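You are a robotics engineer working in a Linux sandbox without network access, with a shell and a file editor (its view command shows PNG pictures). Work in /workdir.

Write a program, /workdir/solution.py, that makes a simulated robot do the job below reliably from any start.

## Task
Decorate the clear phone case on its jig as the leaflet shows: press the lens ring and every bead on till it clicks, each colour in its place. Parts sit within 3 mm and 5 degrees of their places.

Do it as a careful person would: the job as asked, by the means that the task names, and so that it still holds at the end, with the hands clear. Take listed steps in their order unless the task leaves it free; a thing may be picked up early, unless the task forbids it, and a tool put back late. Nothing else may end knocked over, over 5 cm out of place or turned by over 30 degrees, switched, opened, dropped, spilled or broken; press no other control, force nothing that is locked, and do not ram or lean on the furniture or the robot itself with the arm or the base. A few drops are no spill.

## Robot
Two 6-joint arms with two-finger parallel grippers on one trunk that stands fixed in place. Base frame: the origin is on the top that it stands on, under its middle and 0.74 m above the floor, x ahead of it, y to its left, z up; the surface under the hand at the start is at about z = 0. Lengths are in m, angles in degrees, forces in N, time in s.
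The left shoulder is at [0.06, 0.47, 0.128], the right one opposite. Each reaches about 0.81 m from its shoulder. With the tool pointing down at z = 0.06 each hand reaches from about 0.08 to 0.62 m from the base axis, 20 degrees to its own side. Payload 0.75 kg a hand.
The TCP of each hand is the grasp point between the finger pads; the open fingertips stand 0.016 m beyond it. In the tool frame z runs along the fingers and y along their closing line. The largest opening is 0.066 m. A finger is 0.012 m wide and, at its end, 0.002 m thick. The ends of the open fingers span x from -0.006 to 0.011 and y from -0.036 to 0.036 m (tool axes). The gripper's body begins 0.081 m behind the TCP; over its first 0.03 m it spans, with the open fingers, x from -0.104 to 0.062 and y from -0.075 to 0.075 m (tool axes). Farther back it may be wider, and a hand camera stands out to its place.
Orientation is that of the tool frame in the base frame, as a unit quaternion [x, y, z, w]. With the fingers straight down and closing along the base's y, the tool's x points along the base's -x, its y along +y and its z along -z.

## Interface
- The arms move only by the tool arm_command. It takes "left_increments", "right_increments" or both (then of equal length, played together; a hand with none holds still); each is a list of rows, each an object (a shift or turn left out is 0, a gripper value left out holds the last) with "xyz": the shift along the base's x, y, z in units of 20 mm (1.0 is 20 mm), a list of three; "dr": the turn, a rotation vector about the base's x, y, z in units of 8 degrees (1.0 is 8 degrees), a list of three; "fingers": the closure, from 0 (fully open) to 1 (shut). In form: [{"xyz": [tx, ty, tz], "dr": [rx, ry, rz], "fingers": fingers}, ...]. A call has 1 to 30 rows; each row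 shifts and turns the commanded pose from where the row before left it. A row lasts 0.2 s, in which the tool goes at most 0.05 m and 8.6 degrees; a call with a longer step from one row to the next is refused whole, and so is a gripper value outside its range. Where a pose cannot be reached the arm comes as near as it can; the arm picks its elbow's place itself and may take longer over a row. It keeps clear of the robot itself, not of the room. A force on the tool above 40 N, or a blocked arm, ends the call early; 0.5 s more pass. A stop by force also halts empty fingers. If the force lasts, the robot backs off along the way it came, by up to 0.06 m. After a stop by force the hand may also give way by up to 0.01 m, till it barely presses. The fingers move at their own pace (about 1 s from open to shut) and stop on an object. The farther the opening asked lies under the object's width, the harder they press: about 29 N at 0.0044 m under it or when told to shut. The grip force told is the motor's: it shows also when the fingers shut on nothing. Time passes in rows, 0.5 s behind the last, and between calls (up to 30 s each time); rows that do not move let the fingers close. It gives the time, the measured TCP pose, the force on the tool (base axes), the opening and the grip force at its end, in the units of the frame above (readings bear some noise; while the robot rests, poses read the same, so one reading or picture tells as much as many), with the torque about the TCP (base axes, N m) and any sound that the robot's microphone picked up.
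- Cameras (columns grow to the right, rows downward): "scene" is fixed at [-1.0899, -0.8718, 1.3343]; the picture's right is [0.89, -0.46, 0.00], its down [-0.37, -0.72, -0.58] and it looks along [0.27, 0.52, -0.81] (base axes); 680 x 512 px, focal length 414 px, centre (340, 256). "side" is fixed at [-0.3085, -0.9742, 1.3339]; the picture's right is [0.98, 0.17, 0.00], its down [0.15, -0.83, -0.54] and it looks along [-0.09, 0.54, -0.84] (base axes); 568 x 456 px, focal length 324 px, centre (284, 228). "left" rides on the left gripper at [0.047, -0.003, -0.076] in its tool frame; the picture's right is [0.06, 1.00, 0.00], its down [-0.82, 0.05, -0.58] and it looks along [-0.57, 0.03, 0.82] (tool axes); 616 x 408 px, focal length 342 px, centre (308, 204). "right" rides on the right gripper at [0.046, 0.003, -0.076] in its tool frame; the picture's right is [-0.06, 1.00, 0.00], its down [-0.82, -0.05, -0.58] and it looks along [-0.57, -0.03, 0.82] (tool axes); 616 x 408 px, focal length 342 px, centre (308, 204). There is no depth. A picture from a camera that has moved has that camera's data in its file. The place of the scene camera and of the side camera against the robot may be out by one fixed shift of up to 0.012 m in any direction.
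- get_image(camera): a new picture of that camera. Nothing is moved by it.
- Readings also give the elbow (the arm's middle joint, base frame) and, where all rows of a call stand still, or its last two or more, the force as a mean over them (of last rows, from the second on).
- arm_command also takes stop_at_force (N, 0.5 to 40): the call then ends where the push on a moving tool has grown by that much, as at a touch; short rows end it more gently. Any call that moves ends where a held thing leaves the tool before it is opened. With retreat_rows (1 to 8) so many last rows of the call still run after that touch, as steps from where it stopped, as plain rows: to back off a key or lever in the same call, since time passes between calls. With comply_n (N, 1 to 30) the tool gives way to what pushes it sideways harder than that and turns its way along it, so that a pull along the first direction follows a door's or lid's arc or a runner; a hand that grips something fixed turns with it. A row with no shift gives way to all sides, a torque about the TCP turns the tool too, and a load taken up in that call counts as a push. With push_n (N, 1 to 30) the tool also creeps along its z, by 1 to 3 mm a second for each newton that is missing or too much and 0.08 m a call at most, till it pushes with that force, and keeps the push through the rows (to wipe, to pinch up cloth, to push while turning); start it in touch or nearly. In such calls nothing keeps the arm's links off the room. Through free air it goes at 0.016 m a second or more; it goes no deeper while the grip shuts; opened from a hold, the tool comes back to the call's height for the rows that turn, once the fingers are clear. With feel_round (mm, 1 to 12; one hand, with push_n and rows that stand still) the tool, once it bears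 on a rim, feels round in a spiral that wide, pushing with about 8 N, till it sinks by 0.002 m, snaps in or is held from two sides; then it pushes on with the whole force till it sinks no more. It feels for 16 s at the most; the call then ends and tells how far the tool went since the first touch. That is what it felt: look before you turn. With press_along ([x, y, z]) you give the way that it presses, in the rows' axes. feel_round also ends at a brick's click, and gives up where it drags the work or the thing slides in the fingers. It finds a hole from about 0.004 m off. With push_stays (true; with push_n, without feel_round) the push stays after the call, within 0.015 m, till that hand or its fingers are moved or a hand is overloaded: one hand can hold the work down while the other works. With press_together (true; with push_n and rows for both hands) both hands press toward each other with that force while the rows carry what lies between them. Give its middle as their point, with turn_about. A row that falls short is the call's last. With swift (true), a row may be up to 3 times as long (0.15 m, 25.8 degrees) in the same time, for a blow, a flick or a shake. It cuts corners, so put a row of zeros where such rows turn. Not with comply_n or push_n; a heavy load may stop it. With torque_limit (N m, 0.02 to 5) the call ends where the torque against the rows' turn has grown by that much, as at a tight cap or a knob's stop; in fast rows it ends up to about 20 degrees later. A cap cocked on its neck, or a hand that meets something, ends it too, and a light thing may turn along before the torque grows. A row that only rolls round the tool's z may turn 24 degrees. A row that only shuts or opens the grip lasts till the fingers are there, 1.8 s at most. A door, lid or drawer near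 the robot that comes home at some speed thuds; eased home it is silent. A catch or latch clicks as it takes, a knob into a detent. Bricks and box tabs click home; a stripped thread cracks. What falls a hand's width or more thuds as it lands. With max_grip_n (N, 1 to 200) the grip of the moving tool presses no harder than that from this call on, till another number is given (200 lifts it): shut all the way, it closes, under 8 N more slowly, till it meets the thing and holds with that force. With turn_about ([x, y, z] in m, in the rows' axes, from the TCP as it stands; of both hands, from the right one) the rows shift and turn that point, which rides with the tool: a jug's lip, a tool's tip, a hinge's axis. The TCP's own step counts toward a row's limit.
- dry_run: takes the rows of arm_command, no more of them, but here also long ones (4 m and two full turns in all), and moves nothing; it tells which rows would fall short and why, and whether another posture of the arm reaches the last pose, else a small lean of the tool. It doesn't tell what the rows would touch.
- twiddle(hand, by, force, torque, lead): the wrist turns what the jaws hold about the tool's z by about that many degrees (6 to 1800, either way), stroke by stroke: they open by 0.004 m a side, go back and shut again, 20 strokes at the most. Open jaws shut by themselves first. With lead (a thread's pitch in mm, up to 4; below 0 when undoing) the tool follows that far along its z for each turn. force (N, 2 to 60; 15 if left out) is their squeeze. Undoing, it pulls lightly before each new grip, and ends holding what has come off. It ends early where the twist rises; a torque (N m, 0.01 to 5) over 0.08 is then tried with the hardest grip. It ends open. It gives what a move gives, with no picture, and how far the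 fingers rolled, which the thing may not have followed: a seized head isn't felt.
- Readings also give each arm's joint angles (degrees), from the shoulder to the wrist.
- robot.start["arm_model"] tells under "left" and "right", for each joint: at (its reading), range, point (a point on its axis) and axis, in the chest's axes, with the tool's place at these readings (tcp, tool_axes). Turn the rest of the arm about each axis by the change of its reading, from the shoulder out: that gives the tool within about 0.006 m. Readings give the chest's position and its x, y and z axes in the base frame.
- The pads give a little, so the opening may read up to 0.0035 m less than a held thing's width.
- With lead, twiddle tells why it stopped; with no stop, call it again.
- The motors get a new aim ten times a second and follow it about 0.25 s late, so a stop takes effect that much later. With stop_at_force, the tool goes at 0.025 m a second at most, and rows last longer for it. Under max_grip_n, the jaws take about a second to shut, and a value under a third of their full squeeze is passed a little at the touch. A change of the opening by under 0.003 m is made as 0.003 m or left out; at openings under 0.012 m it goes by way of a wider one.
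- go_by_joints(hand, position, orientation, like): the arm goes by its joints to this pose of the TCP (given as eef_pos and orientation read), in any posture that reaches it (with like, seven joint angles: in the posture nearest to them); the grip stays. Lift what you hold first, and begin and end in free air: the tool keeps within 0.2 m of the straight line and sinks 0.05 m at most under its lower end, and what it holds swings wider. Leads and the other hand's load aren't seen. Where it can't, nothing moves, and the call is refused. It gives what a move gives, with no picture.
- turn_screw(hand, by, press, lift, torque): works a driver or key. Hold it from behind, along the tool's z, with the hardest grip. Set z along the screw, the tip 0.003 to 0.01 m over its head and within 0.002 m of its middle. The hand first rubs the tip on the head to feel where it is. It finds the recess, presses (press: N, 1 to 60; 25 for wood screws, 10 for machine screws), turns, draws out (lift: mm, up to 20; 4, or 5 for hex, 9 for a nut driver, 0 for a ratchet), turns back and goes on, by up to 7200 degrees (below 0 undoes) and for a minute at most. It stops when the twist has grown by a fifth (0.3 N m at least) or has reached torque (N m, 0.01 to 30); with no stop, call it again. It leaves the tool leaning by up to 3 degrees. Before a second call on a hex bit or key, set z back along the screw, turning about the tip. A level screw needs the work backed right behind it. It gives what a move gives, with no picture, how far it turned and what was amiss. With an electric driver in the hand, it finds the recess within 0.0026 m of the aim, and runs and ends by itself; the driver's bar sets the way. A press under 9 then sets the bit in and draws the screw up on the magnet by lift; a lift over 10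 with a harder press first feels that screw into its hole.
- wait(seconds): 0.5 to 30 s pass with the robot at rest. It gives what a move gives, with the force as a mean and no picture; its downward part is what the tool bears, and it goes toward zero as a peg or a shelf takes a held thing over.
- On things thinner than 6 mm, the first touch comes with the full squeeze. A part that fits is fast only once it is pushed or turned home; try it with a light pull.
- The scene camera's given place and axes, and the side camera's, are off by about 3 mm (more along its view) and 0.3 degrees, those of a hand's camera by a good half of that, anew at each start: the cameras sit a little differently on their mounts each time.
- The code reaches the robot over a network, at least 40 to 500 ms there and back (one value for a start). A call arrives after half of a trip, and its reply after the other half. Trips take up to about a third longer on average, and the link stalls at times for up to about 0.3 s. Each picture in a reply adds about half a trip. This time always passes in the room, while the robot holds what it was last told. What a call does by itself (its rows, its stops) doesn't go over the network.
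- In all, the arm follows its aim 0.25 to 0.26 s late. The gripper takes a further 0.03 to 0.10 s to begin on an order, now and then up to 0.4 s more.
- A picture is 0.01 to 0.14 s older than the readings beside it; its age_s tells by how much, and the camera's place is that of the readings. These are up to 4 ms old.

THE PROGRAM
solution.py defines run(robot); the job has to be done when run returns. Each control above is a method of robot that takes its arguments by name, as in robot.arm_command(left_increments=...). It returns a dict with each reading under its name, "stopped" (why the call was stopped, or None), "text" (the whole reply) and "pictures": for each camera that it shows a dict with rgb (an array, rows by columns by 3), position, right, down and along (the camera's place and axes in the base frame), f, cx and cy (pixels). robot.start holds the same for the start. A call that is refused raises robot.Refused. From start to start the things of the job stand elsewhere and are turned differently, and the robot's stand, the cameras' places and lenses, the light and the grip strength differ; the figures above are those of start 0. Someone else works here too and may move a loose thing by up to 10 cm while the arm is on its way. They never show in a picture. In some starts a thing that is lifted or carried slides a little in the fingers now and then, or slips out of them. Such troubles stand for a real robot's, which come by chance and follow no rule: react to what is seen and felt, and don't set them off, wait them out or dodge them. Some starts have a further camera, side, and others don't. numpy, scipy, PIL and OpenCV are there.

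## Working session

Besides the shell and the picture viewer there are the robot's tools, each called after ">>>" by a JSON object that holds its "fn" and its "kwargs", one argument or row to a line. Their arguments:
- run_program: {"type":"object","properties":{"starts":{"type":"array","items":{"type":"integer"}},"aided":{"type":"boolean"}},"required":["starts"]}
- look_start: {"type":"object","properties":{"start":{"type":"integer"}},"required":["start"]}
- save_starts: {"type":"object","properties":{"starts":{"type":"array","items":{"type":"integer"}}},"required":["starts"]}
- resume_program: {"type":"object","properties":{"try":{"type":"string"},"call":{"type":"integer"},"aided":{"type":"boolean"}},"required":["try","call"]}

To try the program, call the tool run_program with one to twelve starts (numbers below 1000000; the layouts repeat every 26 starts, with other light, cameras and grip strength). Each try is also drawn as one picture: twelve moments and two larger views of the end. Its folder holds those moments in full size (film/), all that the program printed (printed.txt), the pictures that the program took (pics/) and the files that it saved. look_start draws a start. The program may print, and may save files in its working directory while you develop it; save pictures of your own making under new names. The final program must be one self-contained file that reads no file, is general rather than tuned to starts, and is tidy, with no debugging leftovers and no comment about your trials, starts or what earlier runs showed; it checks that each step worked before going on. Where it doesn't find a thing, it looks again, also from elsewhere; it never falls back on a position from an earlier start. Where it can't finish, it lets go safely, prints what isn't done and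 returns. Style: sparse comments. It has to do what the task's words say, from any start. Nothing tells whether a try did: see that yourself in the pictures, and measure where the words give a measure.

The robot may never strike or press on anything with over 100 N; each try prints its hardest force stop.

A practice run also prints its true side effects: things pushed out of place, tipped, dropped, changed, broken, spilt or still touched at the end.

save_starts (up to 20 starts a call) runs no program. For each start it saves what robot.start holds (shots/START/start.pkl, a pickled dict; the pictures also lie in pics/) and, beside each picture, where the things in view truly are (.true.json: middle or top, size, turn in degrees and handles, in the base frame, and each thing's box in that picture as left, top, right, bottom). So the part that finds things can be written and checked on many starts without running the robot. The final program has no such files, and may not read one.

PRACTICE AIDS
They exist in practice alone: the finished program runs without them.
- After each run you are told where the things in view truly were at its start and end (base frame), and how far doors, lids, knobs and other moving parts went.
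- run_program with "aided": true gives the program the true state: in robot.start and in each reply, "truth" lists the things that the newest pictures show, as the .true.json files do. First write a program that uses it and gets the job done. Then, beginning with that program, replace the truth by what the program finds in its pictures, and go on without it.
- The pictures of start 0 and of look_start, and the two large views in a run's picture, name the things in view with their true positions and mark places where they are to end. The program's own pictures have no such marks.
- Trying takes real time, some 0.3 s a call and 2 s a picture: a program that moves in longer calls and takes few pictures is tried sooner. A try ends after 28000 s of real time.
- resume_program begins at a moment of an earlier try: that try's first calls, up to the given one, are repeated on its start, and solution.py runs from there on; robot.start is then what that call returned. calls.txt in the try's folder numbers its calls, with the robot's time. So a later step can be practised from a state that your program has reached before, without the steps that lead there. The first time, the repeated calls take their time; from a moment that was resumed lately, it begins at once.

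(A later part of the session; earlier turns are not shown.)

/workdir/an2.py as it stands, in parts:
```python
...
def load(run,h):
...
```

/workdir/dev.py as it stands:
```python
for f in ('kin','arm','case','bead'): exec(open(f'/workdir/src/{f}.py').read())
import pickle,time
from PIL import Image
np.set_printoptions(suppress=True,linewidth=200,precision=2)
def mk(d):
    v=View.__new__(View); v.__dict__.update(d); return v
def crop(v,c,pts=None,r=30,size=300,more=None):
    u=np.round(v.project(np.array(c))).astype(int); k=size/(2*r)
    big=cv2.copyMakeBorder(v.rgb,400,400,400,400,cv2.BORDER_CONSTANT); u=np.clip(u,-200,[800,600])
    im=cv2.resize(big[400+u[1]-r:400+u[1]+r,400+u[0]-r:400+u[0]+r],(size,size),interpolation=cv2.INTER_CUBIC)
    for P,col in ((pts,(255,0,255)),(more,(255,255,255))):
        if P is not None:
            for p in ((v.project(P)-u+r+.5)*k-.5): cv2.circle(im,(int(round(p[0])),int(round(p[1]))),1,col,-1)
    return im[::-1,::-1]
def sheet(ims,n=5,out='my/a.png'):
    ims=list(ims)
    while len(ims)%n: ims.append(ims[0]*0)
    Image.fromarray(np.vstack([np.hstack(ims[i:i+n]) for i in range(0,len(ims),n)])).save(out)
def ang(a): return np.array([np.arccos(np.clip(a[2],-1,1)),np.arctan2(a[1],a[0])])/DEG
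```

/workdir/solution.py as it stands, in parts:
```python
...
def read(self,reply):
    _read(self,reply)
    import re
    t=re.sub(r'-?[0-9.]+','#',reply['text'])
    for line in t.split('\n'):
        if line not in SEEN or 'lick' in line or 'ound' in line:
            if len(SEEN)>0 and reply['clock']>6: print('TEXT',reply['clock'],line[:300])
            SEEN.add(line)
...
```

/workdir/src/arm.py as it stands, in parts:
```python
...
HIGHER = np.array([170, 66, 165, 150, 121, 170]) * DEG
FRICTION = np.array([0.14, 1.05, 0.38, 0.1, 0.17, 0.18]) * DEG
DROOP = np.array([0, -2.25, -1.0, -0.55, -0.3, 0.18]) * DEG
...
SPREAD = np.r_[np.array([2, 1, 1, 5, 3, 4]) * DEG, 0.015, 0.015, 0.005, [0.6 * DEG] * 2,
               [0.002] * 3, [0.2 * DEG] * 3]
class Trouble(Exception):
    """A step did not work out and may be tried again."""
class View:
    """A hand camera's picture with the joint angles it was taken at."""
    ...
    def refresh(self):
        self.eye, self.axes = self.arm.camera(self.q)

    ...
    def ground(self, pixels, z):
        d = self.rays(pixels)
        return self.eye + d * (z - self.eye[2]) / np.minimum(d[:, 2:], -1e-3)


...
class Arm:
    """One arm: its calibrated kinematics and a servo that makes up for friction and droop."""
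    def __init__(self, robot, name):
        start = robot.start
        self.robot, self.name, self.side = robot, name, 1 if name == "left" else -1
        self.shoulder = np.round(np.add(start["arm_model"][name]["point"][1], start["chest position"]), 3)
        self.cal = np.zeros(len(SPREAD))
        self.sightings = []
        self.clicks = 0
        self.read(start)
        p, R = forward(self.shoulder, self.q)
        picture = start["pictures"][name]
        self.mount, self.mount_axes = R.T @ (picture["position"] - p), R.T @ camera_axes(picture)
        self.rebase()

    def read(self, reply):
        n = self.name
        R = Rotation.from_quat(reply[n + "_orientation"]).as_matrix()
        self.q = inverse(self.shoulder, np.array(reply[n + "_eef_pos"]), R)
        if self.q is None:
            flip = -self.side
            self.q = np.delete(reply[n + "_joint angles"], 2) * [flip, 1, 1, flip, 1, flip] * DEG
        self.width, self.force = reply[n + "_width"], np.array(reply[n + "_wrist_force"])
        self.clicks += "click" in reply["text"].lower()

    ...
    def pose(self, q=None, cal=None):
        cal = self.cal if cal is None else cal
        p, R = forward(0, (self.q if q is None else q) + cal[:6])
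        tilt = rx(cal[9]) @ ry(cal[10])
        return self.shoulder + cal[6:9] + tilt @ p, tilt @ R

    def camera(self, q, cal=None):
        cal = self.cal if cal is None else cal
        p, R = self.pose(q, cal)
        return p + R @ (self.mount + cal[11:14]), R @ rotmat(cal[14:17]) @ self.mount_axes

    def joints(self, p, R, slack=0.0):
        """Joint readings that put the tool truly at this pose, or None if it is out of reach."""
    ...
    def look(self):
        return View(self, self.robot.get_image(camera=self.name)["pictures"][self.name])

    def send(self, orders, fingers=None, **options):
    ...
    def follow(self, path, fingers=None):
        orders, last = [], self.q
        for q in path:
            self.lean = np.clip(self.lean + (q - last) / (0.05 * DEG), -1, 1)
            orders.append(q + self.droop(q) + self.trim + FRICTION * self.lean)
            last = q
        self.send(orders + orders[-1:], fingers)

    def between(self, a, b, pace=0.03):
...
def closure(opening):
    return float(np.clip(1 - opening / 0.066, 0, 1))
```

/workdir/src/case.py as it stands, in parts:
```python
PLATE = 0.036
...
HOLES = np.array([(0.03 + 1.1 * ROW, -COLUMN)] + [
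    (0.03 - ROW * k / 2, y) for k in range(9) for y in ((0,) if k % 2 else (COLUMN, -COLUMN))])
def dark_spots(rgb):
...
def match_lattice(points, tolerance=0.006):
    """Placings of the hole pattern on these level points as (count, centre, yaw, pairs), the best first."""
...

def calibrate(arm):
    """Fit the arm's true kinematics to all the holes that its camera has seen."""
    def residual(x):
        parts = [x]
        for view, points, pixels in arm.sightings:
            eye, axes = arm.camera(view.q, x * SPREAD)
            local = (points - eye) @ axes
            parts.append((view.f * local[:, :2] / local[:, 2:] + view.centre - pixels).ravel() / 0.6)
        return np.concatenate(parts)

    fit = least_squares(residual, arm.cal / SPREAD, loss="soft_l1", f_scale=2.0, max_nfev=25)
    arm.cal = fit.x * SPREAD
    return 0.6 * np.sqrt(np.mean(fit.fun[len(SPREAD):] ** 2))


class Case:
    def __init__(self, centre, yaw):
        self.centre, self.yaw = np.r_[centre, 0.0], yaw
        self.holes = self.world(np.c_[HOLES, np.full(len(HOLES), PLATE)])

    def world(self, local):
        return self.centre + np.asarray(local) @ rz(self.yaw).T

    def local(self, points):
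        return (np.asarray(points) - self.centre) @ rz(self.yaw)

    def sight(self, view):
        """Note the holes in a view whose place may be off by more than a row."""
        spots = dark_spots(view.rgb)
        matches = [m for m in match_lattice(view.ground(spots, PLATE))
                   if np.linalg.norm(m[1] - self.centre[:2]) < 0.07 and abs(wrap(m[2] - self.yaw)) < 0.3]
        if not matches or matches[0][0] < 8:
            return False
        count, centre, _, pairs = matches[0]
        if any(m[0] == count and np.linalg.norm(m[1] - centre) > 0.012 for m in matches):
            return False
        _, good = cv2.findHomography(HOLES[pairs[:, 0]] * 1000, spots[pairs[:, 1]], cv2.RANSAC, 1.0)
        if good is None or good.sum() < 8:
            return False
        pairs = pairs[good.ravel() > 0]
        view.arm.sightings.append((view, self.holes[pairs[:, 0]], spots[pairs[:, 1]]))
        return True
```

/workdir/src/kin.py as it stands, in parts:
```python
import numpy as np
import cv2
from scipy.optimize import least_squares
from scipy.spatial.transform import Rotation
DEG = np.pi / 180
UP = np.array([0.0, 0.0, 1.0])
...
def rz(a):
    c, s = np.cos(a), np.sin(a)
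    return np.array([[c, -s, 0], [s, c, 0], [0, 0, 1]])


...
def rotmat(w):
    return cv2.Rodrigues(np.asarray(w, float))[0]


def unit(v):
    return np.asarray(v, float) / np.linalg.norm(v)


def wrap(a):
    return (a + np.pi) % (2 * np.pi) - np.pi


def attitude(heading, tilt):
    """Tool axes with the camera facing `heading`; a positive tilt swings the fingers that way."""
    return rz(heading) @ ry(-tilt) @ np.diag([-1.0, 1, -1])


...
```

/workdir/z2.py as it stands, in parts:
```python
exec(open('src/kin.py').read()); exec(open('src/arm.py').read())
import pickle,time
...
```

```bash
cd /workdir
python - <<'E'
s=open('src/case.py').read()
s=s[:s.index('def calibrate')]+'''class Case:
    def __init__(self, centre, yaw):
        self.place = np.r_[centre, yaw]

    def world(self, flat, z, place=None):
        x, y, yaw = self.place if place is None else place
        return np.asarray(flat) @ rz(yaw).T[:2] + (x, y, z)

    def sight(self, view):
        """The holes in a view whose place may be off by more than a row, as (view, holes, pixels)."""
        spots = dark_spots(view.rgb)
        matches = [m for m in match_lattice(view.ground(spots, PLATE))
                   if np.linalg.norm(m[1] - self.place[:2]) < 0.09 and abs(wrap(m[2] - self.place[2])) < 0.35]
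        if not matches or matches[0][0] < 8:
            return None
        count, centre, _, pairs = matches[0]
        if any(m[0] == count and np.linalg.norm(m[1] - centre) > 0.012 for m in matches):
            return None
        _, good = cv2.findHomography(HOLES[pairs[:, 0]] * 1000, spots[pairs[:, 1]], cv2.RANSAC, 1.0)
        if good is None or good.sum() < 8:
            return None
        pairs = pairs[good.ravel() > 0]
        return view, HOLES[pairs[:, 0]], spots[pairs[:, 1]]

    def calibrate(self, arm, sightings, loose):
        """Fit the arm's true kinematics, and the case's place if that is still loose, to the holes seen."""
        spread = np.r_[SPREAD, np.array([0.1, 0.1, 0.5]) * loose]

        def misses(x):
            for view, holes, pixels in sightings:
                eye, axes = arm.camera(view.q, x * spread)
                local = (self.world(holes, PLATE, self.place + (x * spread)[-3:]) - eye) @ axes
                yield (view.f * local[:, :2] / local[:, 2:] + view.centre - pixels).ravel()

        x = least_squares(lambda x: np.concatenate([0.6 * x, *misses(x)]), np.r_[arm.cal / SPREAD, 0, 0, 0],
                          loss="soft_l1", f_scale=1.2, max_nfev=30).x
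        errors = [np.sqrt(np.mean(miss ** 2)) for miss in misses(x)]
        arm.cal, self.place = (x * spread)[:-3], self.place + (x * spread)[-3:]
        return errors
'''
open('src/case.py','w').write(s)
s=open('src/arm.py').read()
s=s.replace("        self.sightings = []\n","").replace('''self.clicks += "click" in reply["text"].lower()''','''self.clicks += bool(re.search("heard:.*(snap|click)", reply["text"]))''')
s=s.replace("FRICTION =","STIFFNESS = np.array([43, 265, 227, 78, 37, 10.4])\nFRICTION =",1)
open('src/arm.py','w').write(s)
s=open('src/kin.py').read()
s=s.replace("import numpy as np\nimport cv2\n","import re\n\nimport cv2\nimport numpy as np\n")
open('src/kin.py','w').write(s)
E
cat > src/bench.py <<'E'


CELL, CORNER, CELLS = 0.001, np.array([-0.1, -0.8]), (900, 1600)
WOOD, SHEET, JIG = 0.008, 0.014, 0.021
# A finger in sections along the tool's z: z, least x, greatest x, inner y, outer y.
FINGER = np.array([(-60, -30, 30, 8, 30), (-40, -24, 21, 5.5, 26), (-20, -16, 15, 3.5, 17),
                   (0, -8, 11, 1.5, 7.5), (16, -1.5, 8.5, 0, 1.5)]) / 1000


def box(*spans):
    return np.stack(np.meshgrid(*(np.linspace(a, b, 2 + (b - a) // 16) for a, b in spans)), -1).reshape(-1, 3) / 1000


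BODY = np.concatenate([box((-38, 28), (-78, 78), (-103, -73)), box((28, 62), (-15, 15), (-95, -68)),
                       box((-106, -38), (-25, 25), (-140, -94)), box((-40, 40), (-40, 40), (-240, -110))])
FINGER_SKIN = np.array([(x, y, z) for z in np.r_[-60:-10:5, -10:17:2] / 1000
                        for x0, x1, y0, y1 in [[np.interp(z, FINGER[:, 0], column) for column in FINGER.T[1:]]]
                        for x in np.linspace(x0, x1, 6) for y in np.linspace(y0, y1, 3)])


def fingers(opening):
    return [(FINGER_SKIN + (0, opening / 2, 0)) * (1, side, 1) for side in (1, -1)]


def cells(points):
    return np.clip(np.round((np.asarray(points)[..., :2] - CORNER) / CELL), 0, np.subtract(CELLS, 1)).astype(np.int32)


def level(heights, points):
    index = cells(points)
    return heights[index[..., 1], index[..., 0]]


def disc(size):
    return cv2.getStructuringElement(cv2.MORPH_ELLIPSE, (size, size))


class Relief:
    """Heights of all that stands on the bench, for telling whether the gripper fits somewhere."""

    def __init__(self, heights):
        self.heights = heights
        self.near, self.wide = cv2.dilate(heights, disc(5)), cv2.dilate(heights, np.ones((19, 19)))

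    def clear(self, p, R, opening, margin):
        points = p + np.concatenate([BODY, *fingers(opening)]) @ R.T
        return np.min(points[:, 2] - level(self.wide, points)) > margin
E
cat > src/exp6.py <<'E'

import pickle,time
np.set_printoptions(suppress=True,linewidth=200,precision=2)
SAVE={'truth':{}}
def keep(k,v): SAVE.setdefault(k,[]).append(v); return v
def plain(v):
    v.refresh(); return dict(rgb=v.rgb,eye=v.eye,axes=v.axes,f=v.f,centre=v.centre,tool=v.arm.pose(v.q),width=v.width,name=v.arm.name)
def look(self):
    r=self.robot.get_image(camera=self.name)
    for t in r.get('truth',[]): SAVE['truth'][(t['name'],)+tuple(np.round(t['centre'],2))]=t
    return View(self,r['pictures'][self.name])
Arm.look=look
SIGHT = unit([-0.33, 0, 0.94])

class Job:
    def __init__(self, robot):
        self.arms = [Arm(robot, "right"), Arm(robot, "left")]
        x = CORNER[0] + CELL * np.arange(CELLS[0])
        heights = np.tile(np.clip((x - 0.45) * 1.7, 0.04, 0.28).astype(np.float32), (CELLS[1], 1))
        cv2.circle(heights, cells((0, 0)).tolist(), 70, 1.0, -1)
        self.relief = Relief(heights)

    def travel(self, arm, goal, opening=None):
        for lift in (0, 12, 25):
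            raised = np.array([0, -lift * DEG, 0, 0, 0, 0])
            stops = [arm.q, arm.q + raised, goal + raised, goal] if lift else [arm.q, goal]
            path = [q for a, b in zip(stops, stops[1:]) for q in arm.between(a, b)]
            if all(self.relief.clear(*arm.pose(q), arm.width, 0.01) for q in path[:-1]):
                return arm.follow(path, None if opening is None else closure(opening))
        raise Trouble("no free way for the arm")

    def park(self, arm):
        self.travel(arm, arm.joints(np.array([0.27, arm.side * 0.5, 0.25]), attitude(0, 0)))

    def vantages(self, arm, target, distance, leans):
        """Reachable postures that look at the target, as (joints, direction from the target to the camera)."""
        found = []
        for lean in leans:
            for azimuth in range(0, 360, 30 if lean else 360):
                swing = rotmat(rz(azimuth * DEG) @ (0, lean * DEG, 0))
                for heading in range(0, 360, 30):
                    R = swing @ attitude(heading * DEG, np.arcsin(SIGHT[0]))
                    p = target - R @ (arm.mount + SIGHT * distance)
                    q = arm.joints(p, R, -4 * DEG)
                    if q is not None and self.relief.clear(p, R, 0.066, 0.015):
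                        found.append((q, swing @ UP))
        return sorted(found, key=lambda v: np.linalg.norm((v[0] - arm.q) * (2, 2, 2, 1, 1, 0.7)))

    def look_at(self, arm, target, distance, earlier=()):
        """A view from as steeply above as the arm can get, and from another side than the earlier ones."""
        for lean in (0, 20, 35, 48):
            for q, way in self.vantages(arm, target, distance, [lean]):
                if all(way @ unit(view.eye - target) < np.cos(33 * DEG) for view in earlier):
                    self.travel(arm, q)
                    return arm.look()
        raise Trouble("no place to look from")

    def find_case(self, arm):
        for y in (-0.02, -0.14, 0.1, -0.26, 0.2):
            target, views = np.array([0.32, y, PLATE]), []
            for _ in range(4):
                view = keep('find',self.look_at(arm, target, 0.26, views[1:]))
                views.append(view)
                matches = match_lattice(view.ground(dark_spots(view.rgb), PLATE))
                print([m[:3] for m in matches[:1]])
                if not matches or matches[0][0] < 7:
                    break
                count, centre, yaw, pairs = matches[0]
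                if count == len(HOLES):
                    return Case(centre, yaw)
                target = np.r_[centre, PLATE]
        raise Trouble("the phone case is not to be seen")

    def calibrate(self, arm):
        sightings = []
        for heading, azimuth, tilt, distance in ((0, 0, 5, 0.25), (-50, 0, 10, 0.22), (-100, -50, 25, 0.2), (-140, 0, 35, 0.18),
                (-30, -70, 35, 0.2), (0, 0, 35, 0.17), (40, 60, 30, 0.22), (100, 20, 15, 0.16), (140, 0, 35, 0.2)):
            target = self.case.world((0, 0), PLATE)
            outward = np.arctan2(*(target - arm.shoulder)[1::-1])
            for more in (0, 10, 20):
                R = (rotmat(rz(outward) @ (0, -more * DEG, 0)) @ rotmat(rz(outward - arm.side * azimuth * DEG) @ (0, -tilt * DEG, 0))
                     @ attitude(outward - arm.side * heading * DEG, 0))
                p = target - R @ (arm.mount + SIGHT * distance)
                q = arm.joints(p, R)
                if q is not None and self.relief.clear(p, R, 0.066, 0.015):
                    self.travel(arm, q)
                    sighting = self.case.sight(keep('cal',arm.look()))
                    if sighting:
                        sightings.append(sighting)
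                        errors = self.case.calibrate(arm, sightings, arm is self.arms[0])
                    break
        a=arm; print(arm.name,np.array(errors),[len(s[1]) for s in sightings],self.case.place*1000,a.cal[:6]/DEG,a.cal[6:9]*1000,a.cal[9:11]/DEG,a.cal[11:14]*1000,file=LOG)

def run(robot):
  global LOG
  LOG=open('log.txt','w')
  try:
    for t in robot.start['truth']: SAVE['truth'][(t['name'],)+tuple(np.round(t['centre'],2))]=t
    J=Job(robot); R,L=J.arms
    J.park(L); J.case=J.find_case(R)
    for arm in J.arms:
        J.calibrate(arm)
        for x,y in ((-.13,.08),(0,.08),(.12,.08),(.12,.28),(0,.28),(-.13,.28)):
            keep('survey',J.look_at(arm,J.case.world((x,y*arm.side),0),0.28))
        T=[t for t in SAVE['truth'].values() if (t['name'].endswith('bead') or t['name']=='lens ring') and t['centre'][1]*arm.side>0]
        for t in T:
            vs=[]
            try:
                for k in range(3 if t['tilt']!=90 else 2): vs.append(J.look_at(arm,np.array(t['centre']),0.17,vs))
            except Trouble as e: print(t,e,file=LOG)
            SAVE.setdefault('part',[]).append((t,[plain(v) for v in vs]))
        J.park(arm)
    SAVE['case']=J.case.place; SAVE['cals']=[a.cal for a in J.arms]
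  finally:
    for k in ('find','cal','survey'): SAVE[k]=[plain(v) for v in SAVE.get(k,[])]
    pickle.dump(SAVE,open('log.pkl','wb')); LOG.close()
E
cat src/kin.py src/arm.py src/case.py src/bead.py src/bench.py src/exp6.py > solution.py; python -c "import solution"; df -h /workdir | tail -1
```

```text
/dev/vda        252G  2.5G   79G   3% /
```

>>> {"fn": "run_program", "kwargs": {
  "starts": [12,14],
  "aided": true
}}

```text
start 12: the program ran to its end; ended at 204 s after 139 calls; force stops 0; side effects: none; picture: runs/013_start12/film.png
truly, at the start (base frame, m): lens ring middle [0.388, -0.237, 0.013], turned -75.0 degrees; purple bead middle [0.331, -0.154, 0.007], turned 105.0 degrees; yellow bead middle [0.412, -0.185, 0.015], turned 53.0 degrees; green bead middle [0.423, -0.284, 0.015], turned -99.0 degrees; blue bead middle [0.381, -0.145, 0.007], turned 98.0 degrees; green bead middle [0.305, 0.105, 0.019], turned -90.0 degrees; red bead middle [0.415, 0.132, 0.015], turned 7.0 degrees; green bead middle [0.387, 0.145, 0.015], turned -77.0 degrees; red bead middle [0.401, 0.057, 0.015], turned 135.0 degrees; green bead middle [0.381, 0.192, 0.009], turned 167.0 degrees; bead phone case middle [0.328, -0.07, 0.029], turned -90.0 degrees; left bead board middle [0.328, 0.105, 0.007], turned -90.0 degrees; right bead board middle [0.328, -0.245, 0.007], turned -90.0 degrees; case jig middle [0.328, -0.07, 0.015], turned -90.0 degrees; bead case leaflet middle [0.586, 0.003, 0.133], turned -89.0 degrees; lens board middle [0.098, 0.085, -0.136], turned -90.0 degrees
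truly, at the end (base frame, m): lens ring middle [0.388, -0.237, 0.013], turned -75.0 degrees; red bead middle [0.189, -0.002, 0.007], turned -2.0 degrees; yellow bead middle [0.191, 0.099, 0.007], turned 55.0 degrees; yellow bead middle [0.19, 0.057, 0.007], turned -74.0 degrees; green bead middle [0.305, 0.105, 0.019], turned -90.0 degrees; red bead middle [0.389, 0.101, 0.015], turned 7.0 degrees; green bead middle [0.387, 0.145, 0.015], turned -77.0 degrees; yellow bead middle [0.451, 0.185, 0.007], turned -67.0 degrees; red bead middle [0.401, 0.057, 0.015], turned 135.0 degrees; green bead middle [0.381, 0.192, 0.009], turned 167.0 degrees; denim shorts middle [0.297, 0.514, 0.033], its own corners (two of the hem, then the upper outer ends) [[0.287, 0.468, 0.001], [0.417, 0.477, 0.001], [0.416, 0.582, 0.006], [0.267, 0.607, 0.002]], the middle of its top edge [0.373, 0.534, 0.001], 18% lying open; yellow backdrop cloth middle [0.332, -0.708, 0.027], its own corners [[0.269, -0.603, 0.001], [0.334, -0.664, 0.001], [0.393, -0.761, 0.029], [0.371, -0.654, 0.017]], 18% lying open; right bead board middle [0.328, -0.245, 0.007], turned -90.0 degrees; cloth tray middle [0.138, -0.52, -0.125], turned -90.0 degrees
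[(14, array([ 0.32, -0.07]), np.float64(-0.01655860813165953))]
[(12, array([ 0.32, -0.07]), np.float64(-0.026178260677530315))]
[(15, array([ 0.32, -0.07]), np.float64(-0.03252031649982135))]

start 14: the program ran to its end; ended at 190 s after 133 calls; force stops 0; side effects: none; picture: runs/013_start14/film.png
truly, at the start (base frame, m): lens ring middle [0.437, -0.121, 0.009], turned -12.0 degrees; purple bead middle [0.379, -0.125, 0.015], turned 109.0 degrees; yellow bead middle [0.385, -0.169, 0.015], turned 170.0 degrees; green bead middle [0.365, -0.285, 0.007], turned 122.0 degrees; green bead middle [0.417, -0.203, 0.015], turned 94.0 degrees; green bead middle [0.318, 0.071, 0.007], turned -98.0 degrees; red bead middle [0.402, 0.121, 0.015], turned 154.0 degrees; green bead middle [0.309, 0.238, 0.007], turned 103.0 degrees; yellow bead middle [0.305, -0.147, 0.019], turned -90.0 degrees; yellow bead middle [0.392, 0.185, 0.015], turned 107.0 degrees; red bead middle [0.404, 0.227, 0.015], turned 70.0 degrees; left bead board middle [0.328, 0.155, 0.007], turned -90.0 degrees; bead phone case middle [0.328, -0.02, 0.029], turned -90.0 degrees; case jig middle [0.328, -0.02, 0.015], turned -90.0 degrees; right bead board middle [0.328, -0.195, 0.007], turned -90.0 degrees; bead case leaflet middle [0.59, -0.055, 0.133], turned -93.0 degrees
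truly, at the end (base frame, m): lens ring middle [0.437, -0.121, 0.009], turned -12.0 degrees; green bead middle [0.365, -0.285, 0.007], turned 122.0 degrees; red bead middle [0.264, 0.048, 0.007], turned 107.0 degrees; yellow bead middle [0.204, 0.031, 0.007], turned 145.0 degrees; yellow bead middle [0.204, 0.107, 0.007], turned 134.0 degrees; green bead middle [0.309, 0.238, 0.007], turned 103.0 degrees; green bead middle [0.261, 0.243, 0.007], turned -55.0 degrees; denim shorts middle [0.297, 0.564, 0.033], its own corners (two of the hem, then the upper outer ends) [[0.287, 0.518, 0.001], [0.417, 0.527, 0.001], [0.415, 0.632, 0.006], [0.267, 0.657, 0.002]], the middle of its top edge [0.373, 0.584, 0.001], 18% lying open; yellow backdrop cloth middle [0.332, -0.657, 0.027], its own corners [[0.269, -0.553, 0.001], [0.334, -0.614, 0.001], [0.393, -0.711, 0.029], [0.372, -0.604, 0.017]], 18% lying open; right bead board middle [0.328, -0.195, 0.007], turned -90.0 degrees; cloth tray middle [0.138, -0.47, -0.125], turned -90.0 degrees; left bead board middle [0.328, 0.155, 0.007], turned -90.0 degrees
[(15, array([ 0.34, -0.02]), np.float64(0.02730630754899094))]
```

```bash
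cd /workdir; cat runs/013*/log.txt
```

```text
right [0.12 0.46 0.12 0.19 0.2  0.08 0.14 0.28 0.28] [14, 13, 14, 13, 13, 13, 15, 14, 13] [336.75 -73.02  -4.15] [ 0.    0.52 -0.32 -1.67 -1.05 -1.97] [-0.   -0.    0.46] [0.33 0.04] [-0.1  -1.76  0.43]
left [1.31 0.49 0.22 0.2  0.37 0.21 0.95 0.36 0.37] [14, 13, 14, 14, 13, 14, 15, 14, 14] [336.75 -73.02  -4.15] [ 0.85  1.85 -0.35 -4.26 -1.76  0.95] [6.1  4.78 2.28] [-0.75 -1.18] [-1.41  1.52  0.09]
right [0.15 0.09 0.19 0.35 0.15 0.23 0.19 0.23] [14, 13, 14, 14, 14, 15, 13, 14] [317.05 -12.02  16.4 ] [ 0.   -0.18  0.06  3.45  0.65  1.24] [ 0.    0.   -0.41] [ 0.13 -0.06] [-3.37 -1.27  5.11]
left [0.19 0.31 0.3  0.09 0.25 0.22 0.18 0.28] [15, 13, 14, 14, 14, 15, 13, 14] [317.05 -12.02  16.4 ] [ 0.48 -0.79 -0.04  0.52 -1.54  3.41] [-21.17   3.87  -1.47] [0.42 0.46] [-0.57  0.01 -0.77]
```

```bash
cd /workdir && ls -la --time-style=full-iso runs/013_start12/ runs/013_start14 | grep -E "log.pkl|solution"; sed -i "s/'case','bead')/'case','bead','bench')/" dev.py; cat > z6.py <<'E'
from dev import *
ims=[]
for n in (12,14):
    S=pickle.load(open(f'runs/013_start{n}/log.pkl','rb'))
    ims+=[S['cal'][-9]['rgb'],S['cal'][-3]['rgb']]+[S['survey'][i]['rgb'] for i in (0,2,8,10)]
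    for im in ims[-6:-4]:
        for p in dark_spots(im.copy()): cv2.circle(im,tuple(np.round(p).astype(int).tolist()),8,(255,0,255),1)
sheet([i[::-1,::-1] for i in ims],3)
E
python z6.py
```

```text
-rw-r--r--  1 agent agent 51316846 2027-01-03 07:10:17.058220569 +0000 log.pkl
-rw-r--r--  1 agent agent    28266 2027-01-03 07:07:17.652862134 +0000 solution.py
-rw-r--r--  1 agent agent 49053541 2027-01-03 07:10:05.798221074 +0000 log.pkl
-rw-r--r--  1 agent agent    28266 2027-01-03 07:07:16.841140460 +0000 solution.py
```

View /workdir/my/a.png

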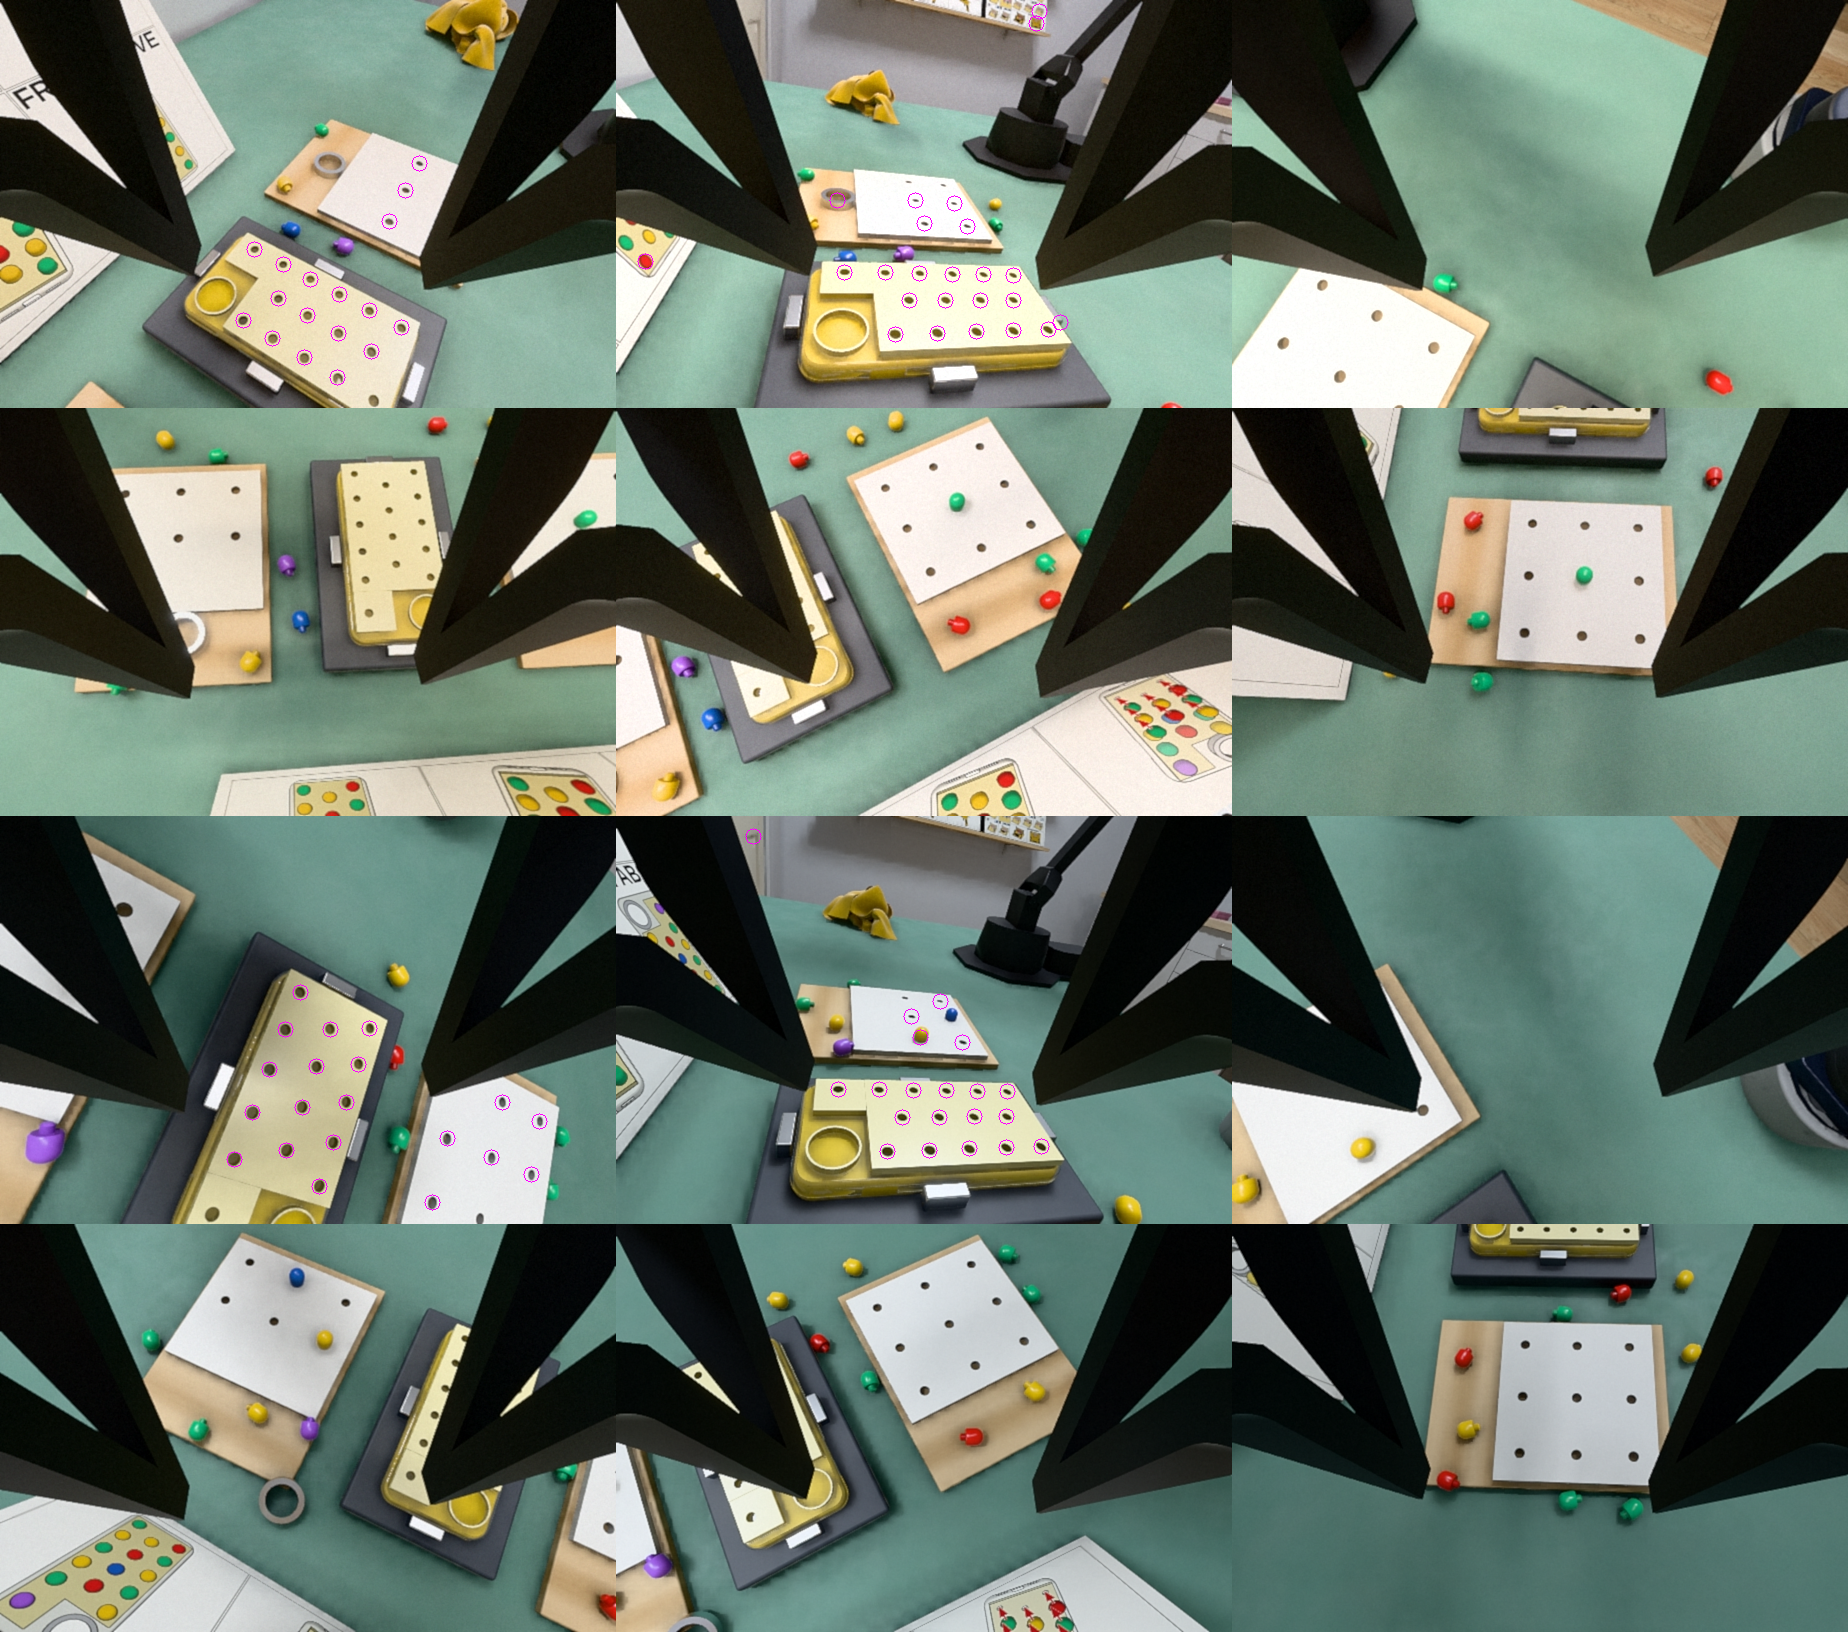

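```bash
cd /workdir && python - <<'E'
s=open('src/arm.py').read()
s=s.replace('''        return View(self, self.robot.get_image(camera=self.name)["pictures"][self.name])
''','''        """A picture, taken once the arm has come to rest."""
        for _ in range(4):
            view = View(self, self.robot.get_image(camera=self.name)["pictures"][self.name])
            drift, self.q = np.linalg.norm(view.eye - self.camera(self.q)[0]), view.q
            if drift < 0.0004:
                break
        return view
''')
open('src/arm.py','w').write(s)
s=open('src/exp6.py').read()
s=s.replace('''    r=self.robot.get_image(camera=self.name)
    for t in r.get('truth',[]): SAVE['truth'][(t['name'],)+tuple(np.round(t['centre'],2))]=t
    return View(self,r['pictures'][self.name])
''','''    for _ in range(4):
        r=self.robot.get_image(camera=self.name); view=View(self,r['pictures'][self.name])
        for t in r.get('truth',[]): SAVE['truth'][(t['name'],)+tuple(np.round(t['centre'],2))]=t
        view.truth=r.get('truth',[])
        drift, self.q = np.linalg.norm(view.eye - self.camera(self.q)[0]), view.q
        print('%.1f'%(drift*1000),end=' ',file=LOG)
        if drift<0.0004: break
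    return view
''').replace("name=v.arm.name)","name=v.arm.name,truth=v.truth,q=v.q)").replace("                print([m[:3] for m in matches[:1]])\n","")
open('src/exp6.py','w').write(s)
E
cat src/kin.py src/arm.py src/case.py src/bead.py src/bench.py src/exp6.py > solution.py; python -c "import solution"
```

```text
(no output)
```

>>> {"fn": "run_program", "kwargs": {
  "starts": [15,18,23,17,20,7],
  "aided": true
}}

```text
start 15: the program ran to its end; ended at 221 s after 166 calls; force stops 0; side effects: none; picture: runs/014_start15/film.png
truly, at the start (base frame, m): lens ring middle [0.425, -0.258, 0.013], turned 139.0 degrees; green bead middle [0.339, -0.378, 0.007], turned -157.0 degrees; green bead middle [0.297, 0.014, 0.007], turned -103.0 degrees; red bead middle [0.403, 0.075, 0.015], turned 81.0 degrees; yellow bead middle [0.365, -0.161, 0.007], turned 86.0 degrees; yellow bead middle [0.349, 0.018, 0.007], turned 104.0 degrees; red bead middle [0.419, 0.036, 0.015], turned 109.0 degrees; green bead middle [0.387, 0.116, 0.015], turned 58.0 degrees; right bead board middle [0.328, -0.245, 0.007], turned -90.0 degrees; bead phone case middle [0.328, -0.07, 0.029], turned -90.0 degrees; left bead board middle [0.328, 0.105, 0.007], turned -90.0 degrees; case jig middle [0.328, -0.07, 0.015], turned -90.0 degrees; bead case leaflet middle [0.577, -0.099, 0.133], turned -94.0 degrees; lens board middle [0.098, 0.085, -0.136], turned -90.0 degrees
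truly, at the end (base frame, m): lens ring middle [0.425, -0.258, 0.013], turned 139.0 degrees; purple bead middle [0.269, -0.351, 0.007], turned 178.0 degrees; green bead middle [0.339, -0.378, 0.007], turned -157.0 degrees; yellow bead middle [0.196, 0.162, 0.007], turned -69.0 degrees; green bead middle [0.297, 0.014, 0.007], turned -103.0 degrees; red bead middle [0.403, 0.075, 0.015], turned 81.0 degrees; green bead middle [0.407, 0.174, 0.015], turned 77.0 degrees; yellow bead middle [0.349, 0.018, 0.007], turned 104.0 degrees; red bead middle [0.419, 0.036, 0.015], turned 109.0 degrees; green bead middle [0.387, 0.116, 0.015], turned 58.0 degrees; denim shorts middle [0.297, 0.514, 0.033], its own corners (two of the hem, then the upper outer ends) [[0.287, 0.468, 0.001], [0.417, 0.477, 0.001], [0.415, 0.582, 0.006], [0.267, 0.607, 0.002]], the middle of its top edge [0.373, 0.534, 0.001], 18% lying open; yellow backdrop cloth middle [0.332, -0.707, 0.027], its own corners [[0.269, -0.603, 0.001], [0.334, -0.664, 0.001], [0.393, -0.761, 0.029], [0.372, -0.654, 0.017]], 18% lying open; right bead board middle [0.328, -0.245, 0.007], turned -90.0 degrees; cloth tray middle [0.138, -0.52, -0.125], turned -90.0 degrees

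start 18: the program ran to its end; ended at 276 s after 181 calls; force stops 0; side effects: none; picture: runs/014_start18/film.png
truly, at the start (base frame, m): lens ring middle [0.418, -0.1, 0.013], turned 141.0 degrees; green bead middle [0.317, -0.239, 0.007], turned 59.0 degrees; blue bead middle [0.304, -0.006, 0.007], turned 67.0 degrees; green bead middle [0.302, 0.345, 0.007], turned -94.0 degrees; red bead middle [0.446, 0.29, 0.007], turned 169.0 degrees; green bead middle [0.366, 0.339, 0.007], turned -116.0 degrees; yellow bead middle [0.417, -0.041, 0.015], turned -45.0 degrees; yellow bead middle [0.412, 0.183, 0.015], turned -80.0 degrees; red bead middle [0.378, 0.278, 0.015], turned 153.0 degrees; green bead middle [0.417, 0.22, 0.015], turned 121.0 degrees; bead phone case middle [0.328, 0.08, 0.029], turned -90.0 degrees; right bead board middle [0.328, -0.095, 0.007], turned -90.0 degrees; case jig middle [0.328, 0.08, 0.015], turned -90.0 degrees; left bead board middle [0.328, 0.255, 0.007], turned -90.0 degrees; bead case leaflet middle [0.586, 0.102, 0.133], turned -91.0 degrees
truly, at the end (base frame, m): lens ring middle [0.418, -0.1, 0.013], turned 141.0 degrees; purple bead middle [0.262, -0.011, 0.007], turned 69.0 degrees; yellow bead middle [0.216, -0.151, 0.007], turned 44.0 degrees; green bead middle [0.317, -0.239, 0.007], turned 59.0 degrees; red bead middle [0.19, 0.203, 0.007], turned 159.0 degrees; green bead middle [0.22, -0.068, 0.007], turned 3.0 degrees; yellow bead middle [0.279, 0.171, 0.007], turned -137.0 degrees; yellow bead middle [0.193, 0.258, 0.007], turned -122.0 degrees; yellow bead middle [0.417, -0.041, 0.015], turned -45.0 degrees; red bead middle [0.378, 0.278, 0.015], turned 153.0 degrees; green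 bead middle [0.417, 0.22, 0.015], turned 121.0 degrees; yellow backdrop cloth middle [0.332, -0.558, 0.027], its own corners [[0.269, -0.453, 0.001], [0.334, -0.514, 0.001], [0.393, -0.611, 0.029], [0.371, -0.504, 0.017]], 18% lying open; denim shorts middle [0.297, 0.664, 0.033], its own corners (two of the hem, then the upper outer ends) [[0.287, 0.618, 0.001], [0.417, 0.627, 0.001], [0.415, 0.732, 0.006], [0.267, 0.757, 0.002]], the middle of its top edge [0.373, 0.684, 0.001], 18% lying open; left bead board middle [0.328, 0.255, 0.007], turned -90.0 degrees

start 23: the program ran to its end; ended at 207 s after 166 calls; force stops 0; side effects: none; picture: runs/014_start23/film.png
truly, at the start (base frame, m): lens ring middle [0.4, -0.245, 0.013], turned -90.0 degrees; purple bead middle [0.412, -0.194, 0.015], turned 118.0 degrees; green bead middle [0.385, -0.33, 0.007], turned -118.0 degrees; green bead middle [0.378, -0.192, 0.015], turned 45.0 degrees; blue bead middle [0.26, -0.245, 0.019], turned -90.0 degrees; green bead middle [0.357, 0.191, 0.007], turned -105.0 degrees; red bead middle [0.332, 0.015, 0.007], turned -81.0 degrees; green bead middle [0.426, 0.165, 0.015], turned -158.0 degrees; yellow bead middle [0.339, -0.139, 0.007], turned 175.0 degrees; yellow bead middle [0.393, 0.109, 0.015], turned -10.0 degrees; green bead middle [0.41, 0.064, 0.015], turned 82.0 degrees; left bead board middle [0.328, 0.105, 0.007], turned -90.0 degrees; bead phone case middle [0.328, -0.07, 0.029], turned -90.0 degrees; case jig middle [0.328, -0.07, 0.015], turned -90.0 degrees; right bead board middle [0.328, -0.245, 0.007], turned -90.0 degrees; bead case leaflet middle [0.58, -0.111, 0.133], turned -85.0 degrees
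truly, at the end (base frame, m): lens ring middle [0.4, -0.245, 0.013], turned -90.0 degrees; purple bead middle [0.412, -0.194, 0.015], turned 118.0 degrees; yellow bead middle [0.23, -0.188, 0.015], turned 178.0 degrees; red bead middle [0.217, 0.146, 0.007], turned 2.0 degrees; yellow bead middle [0.215, 0.035, 0.007], turned 32.0 degrees; blue bead middle [0.26, -0.245, 0.019], turned -90.0 degrees; yellow bead middle [0.189, 0.147, 0.007], turned 32.0 degrees; green bead middle [0.357, 0.191, 0.007], turned -105.0 degrees; yellow bead middle [0.393, 0.109, 0.015], turned -10.0 degrees; red bead middle [0.225, 0.215, 0.007], turned -154.0 degrees; green bead middle [0.41, 0.064, 0.015], turned 82.0 degrees; denim shorts middle [0.297, 0.514, 0.033], its own corners (two of the hem, then the upper outer ends) [[0.287, 0.468, 0.001], [0.417, 0.477, 0.001], [0.416, 0.582, 0.006], [0.267, 0.607, 0.002]], the middle of its top edge [0.373, 0.534, 0.001], 18% lying open; yellow backdrop cloth middle [0.332, -0.708, 0.027], its own corners [[0.269, -0.603, 0.001], [0.334, -0.664, 0.001], [0.393, -0.761, 0.029], [0.371, -0.654, 0.017]], 18% lying open; right bead board middle [0.328, -0.245, 0.007], turned -90.0 degrees; cloth tray middle [0.138, -0.52, -0.125], turned -90.0 degrees

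start 17: the program ran to its end; ended at 226 s after 170 calls; force stops 0; side effects: none; picture: runs/014_start17/film.png
truly, at the start (base frame, m): lens ring middle [0.4, -0.245, 0.013], turned -90.0 degrees; purple bead middle [0.269, -0.328, 0.007], turned 84.0 degrees; green bead middle [0.402, -0.192, 0.015], turned 1.0 degrees; blue bead middle [0.26, -0.245, 0.019], turned -90.0 degrees; green bead middle [0.39, 0.124, 0.015], turned 123.0 degrees; red bead middle [0.427, 0.13, 0.015], turned 143.0 degrees; yellow bead middle [0.368, -0.149, 0.007], turned 142.0 degrees; red bead middle [0.452, 0.037, 0.007], turned 150.0 degrees; green bead middle [0.33, 0.199, 0.007], turned 68.0 degrees; left bead board middle [0.328, 0.105, 0.007], turned -90.0 degrees; bead phone case middle [0.328, -0.07, 0.029], turned -90.0 degrees; case jig middle [0.328, -0.07, 0.015], turned -90.0 degrees; right bead board middle [0.328, -0.245, 0.007], turned -90.0 degrees; bead case leaflet middle [0.586, -0.039, 0.133], turned -85.0 degrees
truly, at the end (base frame, m): lens ring middle [0.4, -0.245, 0.013], turned -90.0 degrees; purple bead middle [0.269, -0.328, 0.007], turned 84.0 degrees; red bead middle [0.202, 0.084, 0.007], turned 54.0 degrees; yellow bead middle [0.18, 0.09, 0.007], turned -32.0 degrees; yellow bead middle [0.18, 0.151, 0.007], turned 89.0 degrees; green bead middle [0.26, 0.205, 0.007], turned 56.0 degrees; yellow bead middle [0.218, 0.187, 0.007], turned 88.0 degrees; denim shorts middle [0.297, 0.514, 0.033], its own corners (two of the hem, then the upper outer ends) [[0.287, 0.468, 0.001], [0.417, 0.477, 0.001], [0.415, 0.582, 0.006], [0.267, 0.607, 0.002]], the middle of its top edge [0.373, 0.534, 0.001], 18% lying open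; yellow backdrop cloth middle [0.332, -0.708, 0.027], its own corners [[0.269, -0.603, 0.001], [0.334, -0.664, 0.001], [0.393, -0.761, 0.029], [0.371, -0.654, 0.017]], 18% lying open; right bead board middle [0.328, -0.245, 0.007], turned -90.0 degrees

start 20: the program ran to its end; ended at 254 s after 185 calls; force stops 0; side effects: none; picture: runs/014_start20/film.png
truly, at the start (base frame, m): lens ring middle [0.389, -0.151, 0.013], turned -52.0 degrees; green bead middle [0.393, -0.264, 0.015], turned -96.0 degrees; green bead middle [0.385, -0.208, 0.015], turned -43.0 degrees; green bead middle [0.409, 0.162, 0.015], turned 42.0 degrees; red bead middle [0.406, 0.085, 0.015], turned 142.0 degrees; green bead middle [0.338, 0.069, 0.007], turned 60.0 degrees; yellow bead middle [0.373, 0.255, 0.007], turned -150.0 degrees; red bead middle [0.378, 0.154, 0.015], turned 158.0 degrees; green bead middle [0.331, 0.247, 0.007], turned -4.0 degrees; bead phone case middle [0.328, -0.02, 0.029], turned -90.0 degrees; left bead board middle [0.328, 0.155, 0.007], turned -90.0 degrees; case jig middle [0.328, -0.02, 0.015], turned -90.0 degrees; right bead board middle [0.328, -0.195, 0.007], turned -90.0 degrees; bead case leaflet middle [0.585, -0.033, 0.133], turned -90.0 degrees; lens board middle [0.098, 0.135, -0.136], turned -90.0 degrees
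truly, at the end (base frame, m): lens ring middle [0.389, -0.151, 0.013], turned -52.0 degrees; green bead middle [0.393, -0.264, 0.015], turned -96.0 degrees; red bead middle [0.185, 0.072, 0.007], turned -138.0 degrees; green bead middle [0.385, -0.208, 0.015], turned -43.0 degrees; yellow bead middle [0.212, 0.162, 0.007], turned -126.0 degrees; blue bead middle [0.28, -0.295, 0.007], turned -94.0 degrees; yellow bead middle [0.286, 0.061, 0.007], turned -82.0 degrees; yellow bead middle [0.22, -0.122, 0.007], turned 159.0 degrees; denim shorts middle [0.297, 0.564, 0.033], its own corners (two of the hem, then the upper outer ends) [[0.287, 0.518, 0.001], [0.417, 0.527, 0.001], [0.415, 0.632, 0.006], [0.267, 0.657, 0.002]], the middle of its top edge [0.373, 0.584, 0.001], 18% lying open; yellow backdrop cloth middle [0.332, -0.657, 0.027], its own corners [[0.269, -0.553, 0.001], [0.334, -0.614, 0.001], [0.393, -0.711, 0.029], [0.372, -0.604, 0.017]], 18% lying open; right bead board middle [0.328, -0.195, 0.007], turned -90.0 degrees; cloth tray middle [0.138, -0.47, -0.125], turned -90.0 degrees; left bead board middle [0.328, 0.155, 0.007], turned -90.0 degrees

start 7: the program ran to its end; ended at 215 s after 185 calls; force stops 0; side effects: none; picture: runs/014_start7/film.png
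truly, at the start (base frame, m): lens ring middle [0.431, -0.206, 0.012], turned 61.0 degrees; green bead middle [0.373, -0.349, 0.007], turned 134.0 degrees; green bead middle [0.387, 0.132, 0.015], turned -48.0 degrees; red bead middle [0.341, 0.049, 0.008], turned 0.0 degrees; green bead middle [0.352, 0.201, 0.019], turned -90.0 degrees; yellow bead middle [0.305, -0.147, 0.019], turned -90.0 degrees; red bead middle [0.421, 0.111, 0.015], turned 79.0 degrees; green bead middle [0.402, 0.17, 0.015], turned 29.0 degrees; bead phone case middle [0.328, -0.02, 0.029], turned -90.0 degrees; left bead board middle [0.33, 0.153, 0.007], turned -90.0 degrees; case jig middle [0.328, -0.02, 0.015], turned -90.0 degrees; right bead board middle [0.328, -0.195, 0.007], turned -90.0 degrees; bead case leaflet middle [0.591, 0.07, 0.133], turned -86.0 degrees
truly, at the end (base frame, m): lens ring middle [0.431, -0.206, 0.012], turned 61.0 degrees; red bead middle [0.197, 0.095, 0.007], turned -3.0 degrees; yellow bead middle [0.235, 0.146, 0.015], turned -99.0 degrees; yellow bead middle [0.209, 0.187, 0.007], turned 47.0 degrees; yellow bead middle [0.22, 0.233, 0.007], turned 37.0 degrees; denim shorts middle [0.297, 0.564, 0.033], its own corners (two of the hem, then the upper outer ends) [[0.287, 0.518, 0.001], [0.417, 0.527, 0.001], [0.415, 0.632, 0.006], [0.267, 0.657, 0.002]], the middle of its top edge [0.373, 0.584, 0.001], 18% lying open; yellow backdrop cloth middle [0.332, -0.657, 0.027], its own corners [[0.269, -0.553, 0.001], [0.334, -0.614, 0.001], [0.393, -0.711, 0.029], [0.372, -0.604, 0.017]], 18% lying open; right bead board middle [0.328, -0.195, 0.007], turned -90.0 degrees; cloth tray middle [0.138, -0.47, -0.125], turned -90.0 degrees; left bead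 board middle [0.33, 0.153, 0.007], turned -90.0 degrees
```

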